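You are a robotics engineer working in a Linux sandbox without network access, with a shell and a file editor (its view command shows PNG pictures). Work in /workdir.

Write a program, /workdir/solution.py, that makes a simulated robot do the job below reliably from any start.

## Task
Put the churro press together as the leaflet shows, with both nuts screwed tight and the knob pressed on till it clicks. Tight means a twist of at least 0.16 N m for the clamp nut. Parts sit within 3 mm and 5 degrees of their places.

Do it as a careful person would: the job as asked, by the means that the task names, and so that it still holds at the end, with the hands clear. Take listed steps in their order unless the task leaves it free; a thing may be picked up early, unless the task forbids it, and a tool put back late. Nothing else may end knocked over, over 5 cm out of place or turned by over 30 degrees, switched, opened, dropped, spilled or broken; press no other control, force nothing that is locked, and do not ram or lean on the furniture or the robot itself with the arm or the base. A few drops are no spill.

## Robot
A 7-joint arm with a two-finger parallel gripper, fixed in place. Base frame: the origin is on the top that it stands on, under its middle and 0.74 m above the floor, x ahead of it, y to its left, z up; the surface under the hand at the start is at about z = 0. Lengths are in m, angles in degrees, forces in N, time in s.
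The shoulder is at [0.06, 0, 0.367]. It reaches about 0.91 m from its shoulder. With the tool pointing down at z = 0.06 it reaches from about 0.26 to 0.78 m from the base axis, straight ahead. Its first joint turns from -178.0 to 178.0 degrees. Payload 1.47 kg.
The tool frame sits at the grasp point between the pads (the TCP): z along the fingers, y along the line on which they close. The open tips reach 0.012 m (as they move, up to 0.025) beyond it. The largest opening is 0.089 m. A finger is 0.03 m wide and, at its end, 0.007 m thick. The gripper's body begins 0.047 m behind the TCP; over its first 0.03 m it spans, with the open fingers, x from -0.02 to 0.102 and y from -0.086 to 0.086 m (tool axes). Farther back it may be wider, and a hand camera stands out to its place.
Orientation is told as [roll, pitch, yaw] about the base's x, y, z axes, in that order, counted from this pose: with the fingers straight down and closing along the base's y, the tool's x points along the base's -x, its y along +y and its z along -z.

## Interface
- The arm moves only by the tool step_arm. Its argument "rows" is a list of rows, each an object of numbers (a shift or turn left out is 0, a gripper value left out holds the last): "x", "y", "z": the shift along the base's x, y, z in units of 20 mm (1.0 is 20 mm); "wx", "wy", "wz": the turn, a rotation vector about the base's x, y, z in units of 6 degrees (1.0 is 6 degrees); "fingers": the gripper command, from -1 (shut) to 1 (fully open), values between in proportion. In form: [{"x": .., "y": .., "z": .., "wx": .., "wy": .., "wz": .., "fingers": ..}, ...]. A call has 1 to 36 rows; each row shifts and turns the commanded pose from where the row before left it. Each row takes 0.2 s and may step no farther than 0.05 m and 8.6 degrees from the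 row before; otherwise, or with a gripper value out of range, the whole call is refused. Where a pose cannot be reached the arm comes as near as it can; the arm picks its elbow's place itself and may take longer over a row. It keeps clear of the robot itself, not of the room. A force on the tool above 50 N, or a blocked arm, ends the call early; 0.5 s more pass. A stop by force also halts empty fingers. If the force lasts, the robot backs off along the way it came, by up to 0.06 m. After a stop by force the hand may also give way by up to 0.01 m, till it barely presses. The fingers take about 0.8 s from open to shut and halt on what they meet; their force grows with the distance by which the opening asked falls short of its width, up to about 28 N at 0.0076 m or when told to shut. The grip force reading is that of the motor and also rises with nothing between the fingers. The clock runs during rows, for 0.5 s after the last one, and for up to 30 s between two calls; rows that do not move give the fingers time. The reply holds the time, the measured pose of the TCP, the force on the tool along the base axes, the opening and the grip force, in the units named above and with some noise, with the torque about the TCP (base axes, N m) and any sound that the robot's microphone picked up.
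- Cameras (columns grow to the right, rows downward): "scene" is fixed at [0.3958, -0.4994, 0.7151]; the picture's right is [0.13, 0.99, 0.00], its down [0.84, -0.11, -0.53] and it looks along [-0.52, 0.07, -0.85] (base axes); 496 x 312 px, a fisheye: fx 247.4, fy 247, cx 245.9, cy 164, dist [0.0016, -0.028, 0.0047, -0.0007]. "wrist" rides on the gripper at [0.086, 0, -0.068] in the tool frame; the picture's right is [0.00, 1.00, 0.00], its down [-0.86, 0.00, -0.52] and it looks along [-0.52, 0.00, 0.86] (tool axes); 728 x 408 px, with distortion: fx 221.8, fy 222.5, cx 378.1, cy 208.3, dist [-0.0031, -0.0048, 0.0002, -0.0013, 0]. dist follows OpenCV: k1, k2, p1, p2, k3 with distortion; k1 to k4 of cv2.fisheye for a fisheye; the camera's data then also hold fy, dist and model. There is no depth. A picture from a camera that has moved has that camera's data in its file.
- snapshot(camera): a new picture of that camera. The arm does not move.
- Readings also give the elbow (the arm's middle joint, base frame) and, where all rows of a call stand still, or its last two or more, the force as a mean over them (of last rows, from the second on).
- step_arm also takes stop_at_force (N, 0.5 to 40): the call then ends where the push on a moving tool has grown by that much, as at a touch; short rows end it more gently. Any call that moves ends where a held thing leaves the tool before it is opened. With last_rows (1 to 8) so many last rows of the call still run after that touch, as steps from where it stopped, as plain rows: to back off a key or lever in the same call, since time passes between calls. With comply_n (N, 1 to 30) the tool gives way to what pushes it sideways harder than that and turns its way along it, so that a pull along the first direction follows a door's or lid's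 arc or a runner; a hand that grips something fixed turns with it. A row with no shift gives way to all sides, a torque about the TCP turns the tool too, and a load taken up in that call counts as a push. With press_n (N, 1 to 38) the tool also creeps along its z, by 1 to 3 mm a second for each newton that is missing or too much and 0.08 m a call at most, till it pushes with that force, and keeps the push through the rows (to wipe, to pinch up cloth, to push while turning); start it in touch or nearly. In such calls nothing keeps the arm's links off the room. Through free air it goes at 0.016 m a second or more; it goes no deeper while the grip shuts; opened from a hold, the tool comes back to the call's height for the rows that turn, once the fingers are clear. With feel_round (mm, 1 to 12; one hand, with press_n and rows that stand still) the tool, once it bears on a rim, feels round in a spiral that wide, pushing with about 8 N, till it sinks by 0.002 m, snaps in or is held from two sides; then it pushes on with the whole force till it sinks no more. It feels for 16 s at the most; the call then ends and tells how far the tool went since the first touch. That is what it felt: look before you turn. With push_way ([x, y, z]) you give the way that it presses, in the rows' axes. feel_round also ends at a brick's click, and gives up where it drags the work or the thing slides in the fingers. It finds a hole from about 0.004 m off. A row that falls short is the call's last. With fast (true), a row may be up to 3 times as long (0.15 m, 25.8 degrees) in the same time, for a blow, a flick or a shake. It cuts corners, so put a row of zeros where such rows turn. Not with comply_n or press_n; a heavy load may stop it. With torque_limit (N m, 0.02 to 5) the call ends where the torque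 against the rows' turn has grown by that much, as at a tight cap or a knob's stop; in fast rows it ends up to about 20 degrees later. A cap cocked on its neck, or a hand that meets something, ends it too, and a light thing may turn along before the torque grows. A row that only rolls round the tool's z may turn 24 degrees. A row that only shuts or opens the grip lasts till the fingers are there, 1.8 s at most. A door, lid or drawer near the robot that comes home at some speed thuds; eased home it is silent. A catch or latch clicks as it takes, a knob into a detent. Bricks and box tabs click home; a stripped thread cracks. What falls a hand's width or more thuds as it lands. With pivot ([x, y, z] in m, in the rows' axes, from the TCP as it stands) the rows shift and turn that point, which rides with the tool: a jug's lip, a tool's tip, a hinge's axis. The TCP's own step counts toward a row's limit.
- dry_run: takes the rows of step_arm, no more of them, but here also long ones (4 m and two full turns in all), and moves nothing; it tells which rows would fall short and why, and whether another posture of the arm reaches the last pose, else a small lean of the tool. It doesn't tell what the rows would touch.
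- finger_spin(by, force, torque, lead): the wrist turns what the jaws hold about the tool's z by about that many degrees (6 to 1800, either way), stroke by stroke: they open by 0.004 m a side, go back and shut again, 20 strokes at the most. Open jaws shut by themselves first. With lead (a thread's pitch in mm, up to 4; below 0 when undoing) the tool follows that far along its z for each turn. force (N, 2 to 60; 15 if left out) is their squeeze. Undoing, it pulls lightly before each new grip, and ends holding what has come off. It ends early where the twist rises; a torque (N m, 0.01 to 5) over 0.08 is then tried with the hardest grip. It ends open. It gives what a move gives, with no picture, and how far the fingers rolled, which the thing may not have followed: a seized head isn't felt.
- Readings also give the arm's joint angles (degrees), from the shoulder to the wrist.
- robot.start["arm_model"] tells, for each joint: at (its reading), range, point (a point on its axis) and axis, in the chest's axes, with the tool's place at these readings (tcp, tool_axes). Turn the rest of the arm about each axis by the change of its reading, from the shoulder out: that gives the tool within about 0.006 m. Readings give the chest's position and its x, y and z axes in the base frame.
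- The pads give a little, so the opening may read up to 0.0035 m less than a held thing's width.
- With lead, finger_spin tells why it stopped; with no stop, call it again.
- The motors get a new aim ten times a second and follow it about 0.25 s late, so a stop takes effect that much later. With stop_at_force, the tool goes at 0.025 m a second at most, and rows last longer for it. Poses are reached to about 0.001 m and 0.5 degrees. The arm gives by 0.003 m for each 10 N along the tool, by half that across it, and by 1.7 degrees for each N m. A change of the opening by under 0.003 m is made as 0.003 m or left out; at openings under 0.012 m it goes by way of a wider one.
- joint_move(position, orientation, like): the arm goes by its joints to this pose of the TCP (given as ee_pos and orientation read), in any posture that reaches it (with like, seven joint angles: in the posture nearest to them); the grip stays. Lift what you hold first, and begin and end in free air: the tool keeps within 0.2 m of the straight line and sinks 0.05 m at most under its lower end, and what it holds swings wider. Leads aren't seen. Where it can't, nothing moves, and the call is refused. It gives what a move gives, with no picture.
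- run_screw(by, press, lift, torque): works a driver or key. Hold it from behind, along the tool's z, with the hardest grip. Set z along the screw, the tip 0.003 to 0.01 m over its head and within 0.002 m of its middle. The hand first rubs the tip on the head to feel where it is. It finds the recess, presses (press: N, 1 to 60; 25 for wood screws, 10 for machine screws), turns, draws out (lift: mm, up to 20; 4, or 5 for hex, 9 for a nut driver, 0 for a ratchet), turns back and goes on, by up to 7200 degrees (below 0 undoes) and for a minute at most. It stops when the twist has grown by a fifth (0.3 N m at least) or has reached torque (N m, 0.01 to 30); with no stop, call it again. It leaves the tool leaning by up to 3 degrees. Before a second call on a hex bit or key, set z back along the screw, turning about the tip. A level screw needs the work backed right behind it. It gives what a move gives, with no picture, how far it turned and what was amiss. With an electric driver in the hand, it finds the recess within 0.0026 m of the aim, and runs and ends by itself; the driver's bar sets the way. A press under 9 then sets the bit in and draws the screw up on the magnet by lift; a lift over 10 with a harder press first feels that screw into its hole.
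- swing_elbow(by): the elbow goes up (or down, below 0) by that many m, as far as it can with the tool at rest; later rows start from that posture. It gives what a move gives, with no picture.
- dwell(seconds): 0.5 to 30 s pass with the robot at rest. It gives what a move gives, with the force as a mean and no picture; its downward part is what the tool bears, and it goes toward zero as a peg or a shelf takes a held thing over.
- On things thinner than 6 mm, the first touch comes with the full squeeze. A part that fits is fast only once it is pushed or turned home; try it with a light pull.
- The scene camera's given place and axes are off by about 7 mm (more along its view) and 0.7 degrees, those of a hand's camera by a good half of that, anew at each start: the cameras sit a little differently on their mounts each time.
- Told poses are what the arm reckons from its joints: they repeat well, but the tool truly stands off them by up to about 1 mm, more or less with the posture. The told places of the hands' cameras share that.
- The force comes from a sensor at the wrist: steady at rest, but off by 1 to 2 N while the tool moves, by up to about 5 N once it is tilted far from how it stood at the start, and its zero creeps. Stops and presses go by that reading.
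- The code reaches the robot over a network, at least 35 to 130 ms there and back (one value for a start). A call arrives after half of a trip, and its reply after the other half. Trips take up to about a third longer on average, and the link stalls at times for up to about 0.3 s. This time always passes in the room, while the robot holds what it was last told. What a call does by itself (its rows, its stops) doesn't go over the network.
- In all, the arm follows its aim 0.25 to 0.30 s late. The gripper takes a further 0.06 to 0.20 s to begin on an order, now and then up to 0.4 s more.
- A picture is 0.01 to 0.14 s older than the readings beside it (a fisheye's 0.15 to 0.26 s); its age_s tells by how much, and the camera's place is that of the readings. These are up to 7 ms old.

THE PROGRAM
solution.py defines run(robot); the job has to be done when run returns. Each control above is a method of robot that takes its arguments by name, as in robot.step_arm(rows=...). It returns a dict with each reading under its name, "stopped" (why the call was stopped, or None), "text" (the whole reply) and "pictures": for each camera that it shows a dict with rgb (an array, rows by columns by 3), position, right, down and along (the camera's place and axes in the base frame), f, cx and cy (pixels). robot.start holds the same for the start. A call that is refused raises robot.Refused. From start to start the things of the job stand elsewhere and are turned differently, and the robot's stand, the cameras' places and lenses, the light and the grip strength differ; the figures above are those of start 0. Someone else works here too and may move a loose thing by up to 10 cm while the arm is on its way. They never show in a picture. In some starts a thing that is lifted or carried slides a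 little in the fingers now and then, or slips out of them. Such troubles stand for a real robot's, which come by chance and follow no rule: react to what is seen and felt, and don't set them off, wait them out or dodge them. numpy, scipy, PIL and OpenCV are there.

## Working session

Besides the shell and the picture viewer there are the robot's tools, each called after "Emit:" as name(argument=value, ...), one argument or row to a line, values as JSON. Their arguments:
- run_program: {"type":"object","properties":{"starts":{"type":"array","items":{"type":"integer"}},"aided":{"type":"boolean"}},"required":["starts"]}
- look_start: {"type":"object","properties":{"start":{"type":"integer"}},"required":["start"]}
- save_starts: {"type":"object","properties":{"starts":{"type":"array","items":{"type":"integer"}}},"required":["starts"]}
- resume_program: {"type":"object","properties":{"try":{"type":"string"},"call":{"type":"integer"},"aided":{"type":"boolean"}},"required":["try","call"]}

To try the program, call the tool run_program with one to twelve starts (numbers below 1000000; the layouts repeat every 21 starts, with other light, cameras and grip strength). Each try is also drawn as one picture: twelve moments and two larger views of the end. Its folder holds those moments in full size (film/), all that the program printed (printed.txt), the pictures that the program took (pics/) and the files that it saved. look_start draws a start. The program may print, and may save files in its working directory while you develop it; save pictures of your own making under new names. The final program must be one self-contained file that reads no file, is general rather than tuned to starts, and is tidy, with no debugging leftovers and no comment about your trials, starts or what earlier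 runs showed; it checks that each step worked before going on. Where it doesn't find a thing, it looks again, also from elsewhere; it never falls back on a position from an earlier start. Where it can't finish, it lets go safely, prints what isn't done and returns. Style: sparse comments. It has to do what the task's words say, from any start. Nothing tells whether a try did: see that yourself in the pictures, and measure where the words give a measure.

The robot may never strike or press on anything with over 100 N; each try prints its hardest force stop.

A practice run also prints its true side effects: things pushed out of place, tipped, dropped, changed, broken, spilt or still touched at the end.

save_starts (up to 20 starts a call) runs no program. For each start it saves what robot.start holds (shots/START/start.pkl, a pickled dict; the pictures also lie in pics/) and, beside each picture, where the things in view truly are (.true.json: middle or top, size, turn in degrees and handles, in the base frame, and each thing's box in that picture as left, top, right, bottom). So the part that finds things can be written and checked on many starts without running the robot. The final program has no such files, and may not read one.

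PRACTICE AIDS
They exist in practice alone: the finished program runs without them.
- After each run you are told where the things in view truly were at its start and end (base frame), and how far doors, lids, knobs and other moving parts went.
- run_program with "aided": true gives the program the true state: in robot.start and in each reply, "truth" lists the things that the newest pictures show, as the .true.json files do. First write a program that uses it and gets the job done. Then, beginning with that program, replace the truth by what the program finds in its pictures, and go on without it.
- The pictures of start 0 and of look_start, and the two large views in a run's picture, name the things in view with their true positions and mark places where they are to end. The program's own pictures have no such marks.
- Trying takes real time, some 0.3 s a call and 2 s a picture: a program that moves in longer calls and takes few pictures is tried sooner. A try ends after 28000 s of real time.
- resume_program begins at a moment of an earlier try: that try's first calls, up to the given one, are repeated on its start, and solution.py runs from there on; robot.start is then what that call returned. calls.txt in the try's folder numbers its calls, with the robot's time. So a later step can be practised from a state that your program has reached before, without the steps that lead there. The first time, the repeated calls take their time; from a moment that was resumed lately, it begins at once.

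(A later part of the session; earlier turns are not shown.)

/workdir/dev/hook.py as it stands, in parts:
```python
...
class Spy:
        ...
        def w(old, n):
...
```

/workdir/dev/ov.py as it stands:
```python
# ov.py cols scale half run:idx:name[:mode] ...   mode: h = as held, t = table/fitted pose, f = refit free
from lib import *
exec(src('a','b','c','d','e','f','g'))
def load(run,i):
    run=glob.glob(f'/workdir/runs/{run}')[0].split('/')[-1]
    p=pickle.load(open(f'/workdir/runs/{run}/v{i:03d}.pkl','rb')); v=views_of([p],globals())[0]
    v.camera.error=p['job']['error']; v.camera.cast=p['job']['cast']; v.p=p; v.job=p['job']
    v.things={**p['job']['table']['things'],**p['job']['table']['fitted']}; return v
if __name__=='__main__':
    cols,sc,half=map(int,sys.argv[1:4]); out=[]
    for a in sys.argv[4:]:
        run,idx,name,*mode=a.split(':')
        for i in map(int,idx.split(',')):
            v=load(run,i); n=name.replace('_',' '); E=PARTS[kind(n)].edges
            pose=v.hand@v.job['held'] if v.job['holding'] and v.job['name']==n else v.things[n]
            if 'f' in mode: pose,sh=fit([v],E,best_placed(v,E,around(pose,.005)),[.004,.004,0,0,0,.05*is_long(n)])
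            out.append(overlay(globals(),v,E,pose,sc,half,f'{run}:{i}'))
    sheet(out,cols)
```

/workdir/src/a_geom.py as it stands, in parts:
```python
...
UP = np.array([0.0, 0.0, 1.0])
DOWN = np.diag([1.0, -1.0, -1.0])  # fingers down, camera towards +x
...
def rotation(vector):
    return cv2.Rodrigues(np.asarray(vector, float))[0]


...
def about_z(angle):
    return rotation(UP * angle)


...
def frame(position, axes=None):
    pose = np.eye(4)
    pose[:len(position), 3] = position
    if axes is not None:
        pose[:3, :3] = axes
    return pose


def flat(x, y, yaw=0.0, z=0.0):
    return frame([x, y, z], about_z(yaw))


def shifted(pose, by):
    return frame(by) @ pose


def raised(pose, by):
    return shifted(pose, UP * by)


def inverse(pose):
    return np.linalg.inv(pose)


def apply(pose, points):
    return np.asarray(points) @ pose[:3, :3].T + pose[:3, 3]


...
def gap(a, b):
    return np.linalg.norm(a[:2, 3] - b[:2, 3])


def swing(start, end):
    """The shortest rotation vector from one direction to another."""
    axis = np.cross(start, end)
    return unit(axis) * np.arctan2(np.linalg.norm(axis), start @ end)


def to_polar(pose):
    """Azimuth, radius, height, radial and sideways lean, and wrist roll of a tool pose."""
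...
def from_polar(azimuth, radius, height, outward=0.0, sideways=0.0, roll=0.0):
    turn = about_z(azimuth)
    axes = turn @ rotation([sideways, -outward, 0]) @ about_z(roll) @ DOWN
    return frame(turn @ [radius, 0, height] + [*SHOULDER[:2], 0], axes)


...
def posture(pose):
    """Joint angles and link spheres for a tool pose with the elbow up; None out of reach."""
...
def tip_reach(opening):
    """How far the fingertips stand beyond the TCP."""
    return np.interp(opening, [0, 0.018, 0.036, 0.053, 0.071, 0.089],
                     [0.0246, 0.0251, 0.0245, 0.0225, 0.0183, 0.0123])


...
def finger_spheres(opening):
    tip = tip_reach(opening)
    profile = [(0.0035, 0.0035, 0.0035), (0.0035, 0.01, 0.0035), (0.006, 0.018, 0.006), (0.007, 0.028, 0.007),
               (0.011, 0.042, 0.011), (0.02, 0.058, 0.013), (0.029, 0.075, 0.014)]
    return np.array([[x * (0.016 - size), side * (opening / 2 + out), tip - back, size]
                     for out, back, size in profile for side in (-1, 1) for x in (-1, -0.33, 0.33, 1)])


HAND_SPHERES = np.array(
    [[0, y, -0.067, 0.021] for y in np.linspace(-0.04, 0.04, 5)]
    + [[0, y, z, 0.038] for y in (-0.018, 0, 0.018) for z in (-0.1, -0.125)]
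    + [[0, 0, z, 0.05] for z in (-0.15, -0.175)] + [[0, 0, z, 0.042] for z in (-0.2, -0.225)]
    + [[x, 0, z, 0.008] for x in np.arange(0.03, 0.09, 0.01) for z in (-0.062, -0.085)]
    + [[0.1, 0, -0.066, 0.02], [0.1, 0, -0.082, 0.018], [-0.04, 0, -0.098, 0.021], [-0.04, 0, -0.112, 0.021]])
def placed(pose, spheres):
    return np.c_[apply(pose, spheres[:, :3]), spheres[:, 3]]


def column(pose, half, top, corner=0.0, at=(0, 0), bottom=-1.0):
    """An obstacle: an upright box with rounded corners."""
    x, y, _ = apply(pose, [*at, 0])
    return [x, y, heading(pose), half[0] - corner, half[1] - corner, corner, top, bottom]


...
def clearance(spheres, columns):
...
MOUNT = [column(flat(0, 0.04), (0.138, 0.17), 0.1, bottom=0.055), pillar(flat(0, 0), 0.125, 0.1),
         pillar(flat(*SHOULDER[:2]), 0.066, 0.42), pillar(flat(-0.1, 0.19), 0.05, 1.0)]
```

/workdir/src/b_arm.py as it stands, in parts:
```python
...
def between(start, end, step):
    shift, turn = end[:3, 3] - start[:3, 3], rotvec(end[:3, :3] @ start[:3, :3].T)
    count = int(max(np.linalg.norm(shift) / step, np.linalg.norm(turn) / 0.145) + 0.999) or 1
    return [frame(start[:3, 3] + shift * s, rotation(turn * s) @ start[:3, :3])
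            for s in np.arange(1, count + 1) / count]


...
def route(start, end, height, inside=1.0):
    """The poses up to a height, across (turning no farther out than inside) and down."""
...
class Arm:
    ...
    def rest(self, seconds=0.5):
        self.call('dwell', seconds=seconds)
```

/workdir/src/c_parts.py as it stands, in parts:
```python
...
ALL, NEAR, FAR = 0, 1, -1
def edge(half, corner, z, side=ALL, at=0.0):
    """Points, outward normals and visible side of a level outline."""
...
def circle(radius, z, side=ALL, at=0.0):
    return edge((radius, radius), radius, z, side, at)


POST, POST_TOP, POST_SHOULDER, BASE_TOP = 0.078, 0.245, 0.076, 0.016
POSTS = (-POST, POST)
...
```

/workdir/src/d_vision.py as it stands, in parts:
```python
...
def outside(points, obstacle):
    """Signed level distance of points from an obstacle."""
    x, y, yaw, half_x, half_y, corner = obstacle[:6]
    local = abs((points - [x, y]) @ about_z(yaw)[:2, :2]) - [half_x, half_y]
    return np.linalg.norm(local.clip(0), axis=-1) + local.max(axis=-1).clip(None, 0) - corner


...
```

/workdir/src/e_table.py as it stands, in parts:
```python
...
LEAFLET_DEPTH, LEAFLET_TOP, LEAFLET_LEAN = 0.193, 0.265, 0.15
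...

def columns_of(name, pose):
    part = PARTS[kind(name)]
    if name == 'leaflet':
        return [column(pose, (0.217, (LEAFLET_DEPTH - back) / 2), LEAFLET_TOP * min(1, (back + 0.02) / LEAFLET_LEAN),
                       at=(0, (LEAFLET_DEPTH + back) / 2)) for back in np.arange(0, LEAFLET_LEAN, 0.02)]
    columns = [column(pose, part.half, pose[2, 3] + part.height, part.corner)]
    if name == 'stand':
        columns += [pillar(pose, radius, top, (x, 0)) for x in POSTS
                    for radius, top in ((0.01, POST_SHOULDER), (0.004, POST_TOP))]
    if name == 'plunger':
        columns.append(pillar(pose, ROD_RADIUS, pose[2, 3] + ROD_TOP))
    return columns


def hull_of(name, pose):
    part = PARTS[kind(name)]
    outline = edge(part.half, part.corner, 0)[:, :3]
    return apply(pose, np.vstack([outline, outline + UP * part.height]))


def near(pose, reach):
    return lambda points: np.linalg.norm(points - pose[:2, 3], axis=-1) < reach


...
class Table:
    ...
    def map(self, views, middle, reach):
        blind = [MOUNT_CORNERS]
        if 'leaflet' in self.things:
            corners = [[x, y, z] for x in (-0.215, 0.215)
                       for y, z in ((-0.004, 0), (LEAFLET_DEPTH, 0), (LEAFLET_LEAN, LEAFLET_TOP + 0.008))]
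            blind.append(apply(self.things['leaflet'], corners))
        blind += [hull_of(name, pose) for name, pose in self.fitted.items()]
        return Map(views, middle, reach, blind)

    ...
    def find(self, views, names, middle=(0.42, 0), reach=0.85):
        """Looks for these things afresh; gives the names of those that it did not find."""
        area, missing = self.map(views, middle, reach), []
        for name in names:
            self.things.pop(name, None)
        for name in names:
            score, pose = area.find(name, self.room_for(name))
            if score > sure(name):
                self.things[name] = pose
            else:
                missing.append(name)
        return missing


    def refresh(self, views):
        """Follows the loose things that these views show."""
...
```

View /workdir/dev/m.png

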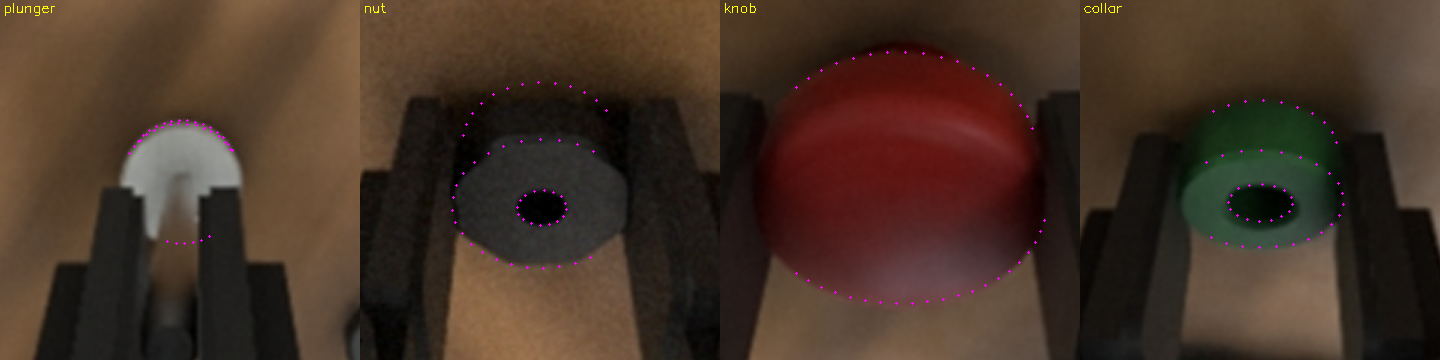

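```bash
cd /workdir; cp -r src dev/src_022; python3 - <<'E'
p='src/c_parts.py'; s=open(p).read()
head=s[:s.index("POST, POST_TOP")]
s=head+'''Solid = namedtuple('Solid', 'half corner bottom top at', defaults=[0.0])


def drum(radius, bottom, top, at=0.0):
    return Solid((radius, radius), radius, bottom, top, at)


class Part:
    """A part's shape and looks; tilts are those in degrees at which it can come to rest."""

    def __init__(self, colour, level, solids, edges, hole=0.0, tilts=(0,)):
        self.colour, self.level, self.solids, self.hole, self.tilts = colour, level, solids, hole, np.radians(tilts)
        self.edges = np.vstack(edges)
        self.half, self.corner = max(solids)[:2]
        self.height = max(solid.top for solid in solids)
        self.long = self.half[0] > self.half[1]
        self.hulls = [np.vstack([edge(solid.half, solid.corner, z, at=solid.at)[::2, :3] for z in solid[2:4]])
                      for solid in solids]
        self.points = np.vstack(self.hulls)
        self.spheres = np.unique([[x, 0, z, half[1]] for half, _, bottom, top, _ in solids
                                  for x in np.linspace(-1, 1, 7) * (half[0] - half[1])
                                  for z in np.arange(bottom + 0.6 * half[1], max(top, bottom + half[1]), 0.015)], axis=0)

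    def middle(self, pose):
        return apply(pose, [0, 0, self.height / 2])

    def resting(self, middle, yaw=0.0, tilt=0.0):
        """Its pose on the table, with its top tilted towards the yaw."""
        pose = frame(middle[:2], about_z(yaw) @ rotation([0, tilt, 0])) @ frame([0, 0, -self.height / 2])
        return raised(pose, -apply(pose, self.points)[:, 2].min())


def slab(colour, half, corner, height, holes, hole=0.0):
    outline = [edge(half, corner, height), edge(half, corner, 0, NEAR)]
    return Part(colour, height / 2, [Solid(half, corner, 0, height)],
                outline + [circle(radius, height, ALL, x) for x, radius in holes], hole)


POST, POST_TOP, POST_SHOULDER, BASE_TOP, ROD_RADIUS = 0.078, 0.245, 0.076, 0.016, 0.0045
POSTS = (-POST, POST)
ROD_END = circle(0.0036, 0.152)
PARTS = {
    'stand': Part('teal', 0.01, [Solid((0.11, 0.065), 0.0127, 0, BASE_TOP)]
                  + [drum(radius, 0, top, x) for x in POSTS for radius, top in ((0.01, POST_SHOULDER), (0.004, POST_TOP))],
                  [edge((0.11, 0.065), 0.0127, BASE_TOP, FAR)] + [circle(0.009, POST_SHOULDER, ALL, x) for x in POSTS]
                  + [circle(0.0031, POST_TOP, FAR, x) for x in POSTS]),
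    'pan': Part('yellow', 0.009, [Solid((0.045, 0.028), 0.008, 0, 0.018)],
                [edge((0.045, 0.028), 0.008, 0.0173, FAR), edge((0.0422, 0.0252), 0.0052, 0.017, NEAR),
                 edge((0.045, 0.028), 0.008, 0.0022, NEAR)]),
    'plate': slab('grey', (0.094, 0.027), 0.009, 0.012, [(0, 0.0187), (-POST, 0.0049), (POST, 0.0049)], 0.0187),
    'bar': slab('dark', (0.094, 0.018), 0.008, 0.014, [(0, 0.0058), (-POST, 0.005), (POST, 0.005)]),
    'holder': Part('blue', 0.03, [drum(0.0175, 0, 0.014), drum(0.0295, 0.014, 0.044)],
                   [circle(0.0297, 0.044), circle(0.0297, 0.0138, NEAR)], tilts=(0, 90, 180)),
    'nozzle': Part('yellow', 0.035, [drum(0.011, 0, 0.029), drum(0.025, 0.029, 0.037)],
                   [circle(0.025, 0.037), circle(0.0246, 0.0284, NEAR), circle(0.0107, 0.037)], tilts=(0, 64, 90, 180)),
    'knob': Part('red', 0.025, [drum(0.011, 0, 0.016), drum(0.024, 0.016, 0.028), drum(0.016, 0.028, 0.034)],
                 [circle(0.0235, 0.0283, FAR), circle(0.0236, 0.0162, NEAR)], tilts=(0, 51, 90, 180)),
    'ring': Part('red', 0.004, [drum(0.025, 0, 0.008)],
                 [circle(0.0248, 0.0076, FAR), circle(0.0246, 0.0004, NEAR), circle(0.0179, 0.0073, NEAR),
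                  circle(0.0182, 0.0009, FAR)], 0.017),
    'collar': Part('green', 0.006, [drum(0.014, 0, 0.012)],
                   [circle(0.0139, 0.012), circle(0.0135, 0.0012, NEAR), circle(0.0054, 0.012)], tilts=(0, 90)),
    'barrel': Part('bright line', 0.11, [drum(0.0255, 0, 0.11)],
                   [circle(0.0255, 0.11), circle(0.0224, 0.11)], 0.0215, (0, 90)),
    'plunger': Part('pale', 0.01, [drum(0.0215, 0, 0.016), drum(ROD_RADIUS, 0.016, 0.152)],
                    [circle(0.0213, 0.016), circle(0.0213, 0.0004, NEAR)], tilts=(0, 97)),
    'nut': Part('dark', 0.008, [drum(0.0155, 0, 0.015)],
                [circle(0.0152, 0.015), circle(0.015, 0, NEAR)] + 3 * [circle(0.0042, 0.015)], tilts=(0, 90)),
    'rest': Part('bright line', 0.032, [drum(0.019, 0, 0.032)], [circle(0.019, 0.032), circle(0.012, 0.032)], 0.012),
}


def kind(name):
    return name.split()[-1]


def shape(name):
    return PARTS[kind(name)]


def tilt_of(pose):
    return np.arccos(np.clip(pose[2, 2], -1, 1))


def yaw_of(pose):
    """Like heading, but also for a part that is tilted about its y."""
    return np.arctan2(-pose[0, 1], pose[1, 1])


def upright(pose):
    return tilt_of(pose) < 0.15
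'''
open(p,'w').write(s)
import re,glob
for p in glob.glob('src/[defg]_*.py'):
    s=open(p).read()
    s=re.sub(r'PARTS\[kind\(([\w.]+)\)\]',r'shape(\1)',s)
    s=re.sub(r'is_long\(([\w.]+)\)',r'shape(\1).long',s)
    s=re.sub(r'part_spheres\(([\w.]+)\)(?!:)',r'shape(\1).spheres',s)
    open(p,'w').write(s)

p='src/e_table.py'; s=open(p).read()
a,b=s.index('def columns_of'),s.index('def near(')
s=s[:a]+'''def columns_of(name, pose):
    if name == 'leaflet':
        return [column(pose, (0.217, (LEAFLET_DEPTH - back) / 2), LEAFLET_TOP * min(1, (back + 0.02) / LEAFLET_LEAN),
                       at=(0, (LEAFLET_DEPTH + back) / 2)) for back in np.arange(0, LEAFLET_LEAN, 0.02)]
    if upright(pose):
        return [column(pose, solid.half, pose[2, 3] + solid.top, solid.corner, (solid.at, 0))
                for solid in sorted(shape(name).solids, reverse=True)]
    level = flat(0, 0, yaw_of(pose))
    hulls = [apply(inverse(level) @ pose, hull) for hull in shape(name).hulls]
    return [column(level, np.ptp(hull[:, :2], axis=0) / 2, hull[:, 2].max(), at=hull[:, :2].mean(axis=0))
            for hull in hulls]


'''+s[b:]
s=s.replace("blind += [hull_of(name, pose) for name, pose in self.fitted.items()]","blind += [apply(pose, hull) for name, pose in self.fitted.items() for hull in shape(name).hulls]")
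s=s.replace("        return missing\n\n\n","        return missing\n\n")
open(p,'w').write(s)
E
cat > src/f_plan.py <<'E'

# ---------------------------------------------------------------- choosing grips and ways

Grip = namedtuple('Grip', 'at facing width tip spare fits')  # fits: good for putting the part in
Grasp = namedtuple('Grasp', 'hand grip direct')
TIPS = {'holder': 0.025, 'nozzle': 0.025, 'ring': 0.002, 'barrel': 0.083, 'plunger': 0.126, 'nut': 0.003,
        'collar': 0.002, 'knob': 0.014}
WAISTS = {'pan': (0.025, 0, 0.009), 'holder': (0, 0, 0.031), 'nozzle': (0, 0, 0.033), 'barrel': (0, 0, 0.07),
          'plunger': (0, 0, 0.06), 'nut': (0, 0, 0.0075), 'collar': (0, 0, 0.006), 'knob': (0, 0, 0.022)}
LEANS = (0, 10, 20, 30, 38, 46, 54)
HEIGHTS = (0.1, 0.16, 0.22, 0.28, 0.33, 0.38, 0.43, 0.48)
ENDS, ALL_ROUND = np.radians([0, 180]), np.radians(np.arange(0, 360, 15))


def width_of(name):
    return 2 * ROD_RADIUS if name == 'plunger' else 2 * shape(name).half[1]


def grips(name):
    if name == 'pan':
        return ([Grip((0, y), a, 0.003, 0.007, 0.018, True) for y in (-0.0265, 0.0265) for a in ENDS]
                + [Grip((x, 0), a + np.pi / 2, 0.003, 0.006, 0.018, False) for x in (-0.0435, 0.0435) for a in ENDS]
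                + [Grip((x, 0), a, 0.056, 0.003, 0.012, False) for x in (-0.02, 0, 0.02) for a in ENDS])
    along = np.linspace(-0.07, 0.07, 7)
    if name == 'plate':
        return ([Grip((0, y), a, 0.0083, 0.002, 0.016, True) for y in (-0.0228, 0.0228) for a in ENDS]
                + [Grip((x, 0), a, 0.054, 0.002, 0.011, False) for x in along for a in ENDS])
    if name == 'bar':
        return [Grip((x, 0), a, 0.036, 0.002, 0.012, abs(x) < 0.001) for x in along for a in ENDS]
    return [Grip((0, 0), a, width_of(name), TIPS[kind(name)], 0.012, True) for a in ALL_ROUND]


def grips_as_it_lies(name, pose):
    """A level frame, and in it the grips. A toppled part is taken at its waist."""
    if upright(pose):
        return pose, grips(name)
    x, y, z = apply(pose, WAISTS[kind(name)])
    facings = ALL_ROUND if tilt_of(pose) > 3 and not shape(name).long else ENDS
    return flat(x, y, yaw_of(pose)), [Grip((0, 0), a, width_of(name), z - 0.009, 0.018, False) for a in facings]


def hand_for(grip, lean=0.0, roll=0.0):
    """The tool pose in the grip's frame. A leaning finger takes the part with its lower corner."""
    axes = about_z(grip.facing) @ rotation([roll, 0, 0]) @ rotation([0, lean, 0]) @ DOWN
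    aside = np.interp(abs(lean), [0, 0.26, 0.79], [0, 0.008, 0.013])
    low = (0.015 - aside) * abs(np.sin(lean)) + (grip.width / 2 + 0.012) * abs(np.sin(roll))
    height = max(grip.tip, 0.002 + low)
    tip = np.array([*grip.at, height]) - np.sign(lean) * aside * axes[:, 0]
    return frame(tip - tip_reach(grip.width) * axes[:, 2], axes)


def backed(hand, by=0.06):
    return hand @ frame([0, 0, -by])


def lowest_of(spheres):
    return (spheres[:, 2] - spheres[:, 3]).min()


def room(hand, opening, obstacles, also=(), load=None):
    """By how much the arm stands clear of the obstacles, beyond a margin; also is only for the hand's body."""
    arm = posture(hand)
    if arm is None or abs(arm.joints[6]) > 162:
        return -1.0
    fingers, body = placed(hand, finger_spheres(round(opening, 3))), placed(hand, HAND_SPHERES)
    gaps = [clearance(fingers, obstacles) - 0.002, clearance(body, obstacles + list(also)) - 0.006,
            clearance(arm.spheres, obstacles + MOUNT[:1]) - 0.008, clearance(np.vstack([fingers, body]), MOUNT) - 0.012,
            lowest_of(body) - 0.006, lowest_of(arm.spheres) - 0.015]
    if load is not None:
        gaps.append(clearance(placed(hand, load), obstacles + MOUNT) - 0.002)
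    return min(gaps)


def folded(hand):
    """Whether the pose is so near the base that the elbow is at its stop."""
    return posture(hand).joints[3] > 177


def discomfort(hand, margin, roll=0):
    return (0.015 - min(margin, 0.015)) / 0.005 + 10 * (margin < 0) + ((posture(hand).joints[6] - roll) / 150) ** 2


def settings(name, pose, hand, opening):
    """Tool poses, turned about the closing line, that set the part down; the more upright, the earlier."""
    held, found = inverse(hand) @ pose, []
    for angle in [0] if upright(pose) else np.radians(np.arange(-120, 121, 4)):
        axes = rotation(hand[:3, 1] * angle) @ hand[:3, :3]
        if upright(frame([0], axes) @ held):
            axes = rotation(swing(axes @ held[:3, 2], UP)) @ axes
        turned = frame([0], axes)
        foot = apply(turned @ held, shape(name).points)[:, 2].min()
        fall = max(0, foot - lowest_of(placed(turned, finger_spheres(round(opening, 3)))),
                   foot + 0.008 - lowest_of(placed(turned, HAND_SPHERES)))
        if axes[2, 2] < -0.3 and fall < 0.012:
            found.append((tilt_of(turned @ held) / 0.1 + fall / 0.004, raised(turned, fall - foot)))
    return sorted(found, key=lambda item: item[0])


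def grasps(name, pose, obstacles):
    """The ways to take a part that lies at the pose, the best first."""
    found, itself = [], columns_of(name, pose)
    level, choices = grips_as_it_lies(name, pose)
    rolls = (0, 6, 11) if shape(name).long and upright(pose) else (0,)
    for effort, lean, roll in sorted((lean / 12 + roll / 2, lean, roll) for lean in LEANS for roll in rolls):
        if found and min(cost for cost, _ in found) < 4 + effort:
            break
        for grip, a, b in product(choices, {lean, -lean}, {roll, -roll}):
            if grip.width * roll > 0.41:
                continue
            hand, opening = level @ hand_for(grip, *np.radians([a, b])), grip.width + grip.spare
            margin = room(hand, opening, obstacles, itself)
            if margin > -0.006 and not folded(hand):
                margin = min(margin, room(backed(hand), opening, obstacles))
                direct = grip.fits and not effort
                outcomes = [(0, hand)] if upright(pose) else settings(name, pose, hand, grip.width)
                if margin > -0.006 and outcomes:
                    detour = 0 if direct else 4 + effort + abs(grip.at[0]) / 0.04 + 2 * outcomes[0][0]
                    found.append((discomfort(hand, margin) + detour, Grasp(hand, grip, direct)))
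    return [grasp for _, grasp in sorted(found, key=lambda item: item[0])]


def crossing_room(hand, opening, obstacles, load):
    spheres = [HAND_SPHERES, finger_spheres(round(opening, 3))] + ([] if load is None else [load])
    spheres, arm = placed(hand, np.vstack(spheres)), posture(hand)
    if arm is None:
        return -1.0
    return min(clearance(spheres, obstacles + MOUNT), clearance(arm.spheres, obstacles), lowest_of(spheres) - 0.025)


def way(start, end, opening, obstacles, load=None, lowest=0.0):
    """The lowest route on which arm and load stay well clear, else the clearest."""
    best = None
    for inside in (1.0, 0.45, 0.33):
        for height in HEIGHTS:
            if height > max(end[2, 3] - 0.05, lowest):
                legs = route(start, end, height, inside)
                margin = min([crossing_room(pose, opening, obstacles, load) for pose in legs[1]] + [1])
                if margin > 0.02:
                    return legs
                if best is None or margin > best[0] + 0.002:
                    best = margin, legs
    return best[1]


def kept_low(start, across, opening, obstacles, load):
    """The same crossing, but rising only where it must."""
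    def at(pose, height):
        return raised(pose, min(height - pose[2, 3], 0))

    def clear(pose):
        return crossing_room(pose, opening, obstacles, load) > 0.025 and not folded(pose)

    poses, height, track = [], start[2, 3], [start] + across
    for here, ahead in zip(track, across):
        before = height
        while height < ahead[2, 3] and not (clear(at(here, height)) and clear(at(ahead, height))):
            height += 0.03
        if height > before:
            foot = poses[-1] if poses else start
            top = raised(foot, min(height, ahead[2, 3]) - foot[2, 3])
            if posture(top) is None:
                return None
            poses += [foot] + between(foot, top, 0.04) + [top]
        poses.append(at(ahead, height))
    return poses + between(poses[-1], across[-1], 0.04)


def way_out(hand, opening, load, obstacles):
    """The shortest level shift after which the load can rise past the robot's mount."""
    choices = [(0.0, np.zeros(3))]
    for length, angle in product(np.arange(0, 0.1, 0.01), np.radians(np.arange(0, 360, 20))):
        shift = about_z(angle) @ [length, 0, 0]
        if clearance(placed(raised(shifted(hand, shift), 0.05), load), MOUNT) > 0.008:
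            margin = min(room(shifted(hand, shift * s), opening, obstacles, load=load) for s in (0.5, 1))
            if not length or margin > 0:
                return shift
            choices.append((1 + margin, shift))
    return max(choices, key=lambda choice: choice[0])[1]


def resting_places(name, held, setting, start, opening, table):
    """Free spots near the start for the setting, from which the part can be taken again from above."""
    part, obstacles = shape(name), table.obstacles(but=name)
    setting = shifted(setting, -part.middle(setting @ held)[:2])
    leaning = setting[2, 2] > -0.97
    pointing = np.arctan2(setting[1, 2], setting[0, 2]) if leaning else to_polar(start)[0]
    spots = [from_polar(a, r, 0) for a in np.radians(np.arange(-100, 101, 5)) for r in np.arange(0.28, 0.63, 0.03)]
    spots.sort(key=lambda spot: gap(spot, start))
    for space, spot in product((0.06, 0.025), spots):
        if outside(spot[:2, 3], table.top) > -0.06 - space:
            continue
        for turn in np.radians([0, 20, -20, 40, -40, 70, -70]):
            hand = flat(*spot[:2, 3], to_polar(spot)[0] - pointing + turn) @ setting
            body = placed(hand @ held, part.spheres)
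            if outside(body[:, :2], table.top).max() > -0.07 or clearance(body, obstacles + MOUNT) < space:
                continue
            place = flat(*spot[:2, 3], yaw_of(hand @ held))
            again = (place @ hand_for(grip) for grip in grips(name) if grip.fits)
            if (all(room(pose, opening, obstacles) > min(0.01, lowest_of(placed(pose, HAND_SPHERES)) - 0.0065)
                    for pose in (hand, backed(hand), raised(hand, 0.06)))
                    and not folded(hand) and any(room(other, opening, obstacles) > 0.012 for other in again)):
                yield hand
                break
E
grep -n "is_long\|PARTS\[" src/*.py dev/hook.py dev/ov.py | grep -v "^src/c_" | cut -c1-160
```

```text
src/g_job.py:66:        edges = PARTS['stand'].edges
src/g_job.py:315:        edges = shape(name).edges if name != 'plunger' else PARTS['rod'].edges
dev/ov.py:14:            v=load(run,i); n=name.replace('_',' '); E=PARTS[kind(n)].edges
dev/ov.py:16:            if 'f' in mode: pose,sh=fit([v],E,best_placed(v,E,around(pose,.005)),[.004,.004,0,0,0,.05*is_long(n)])
```

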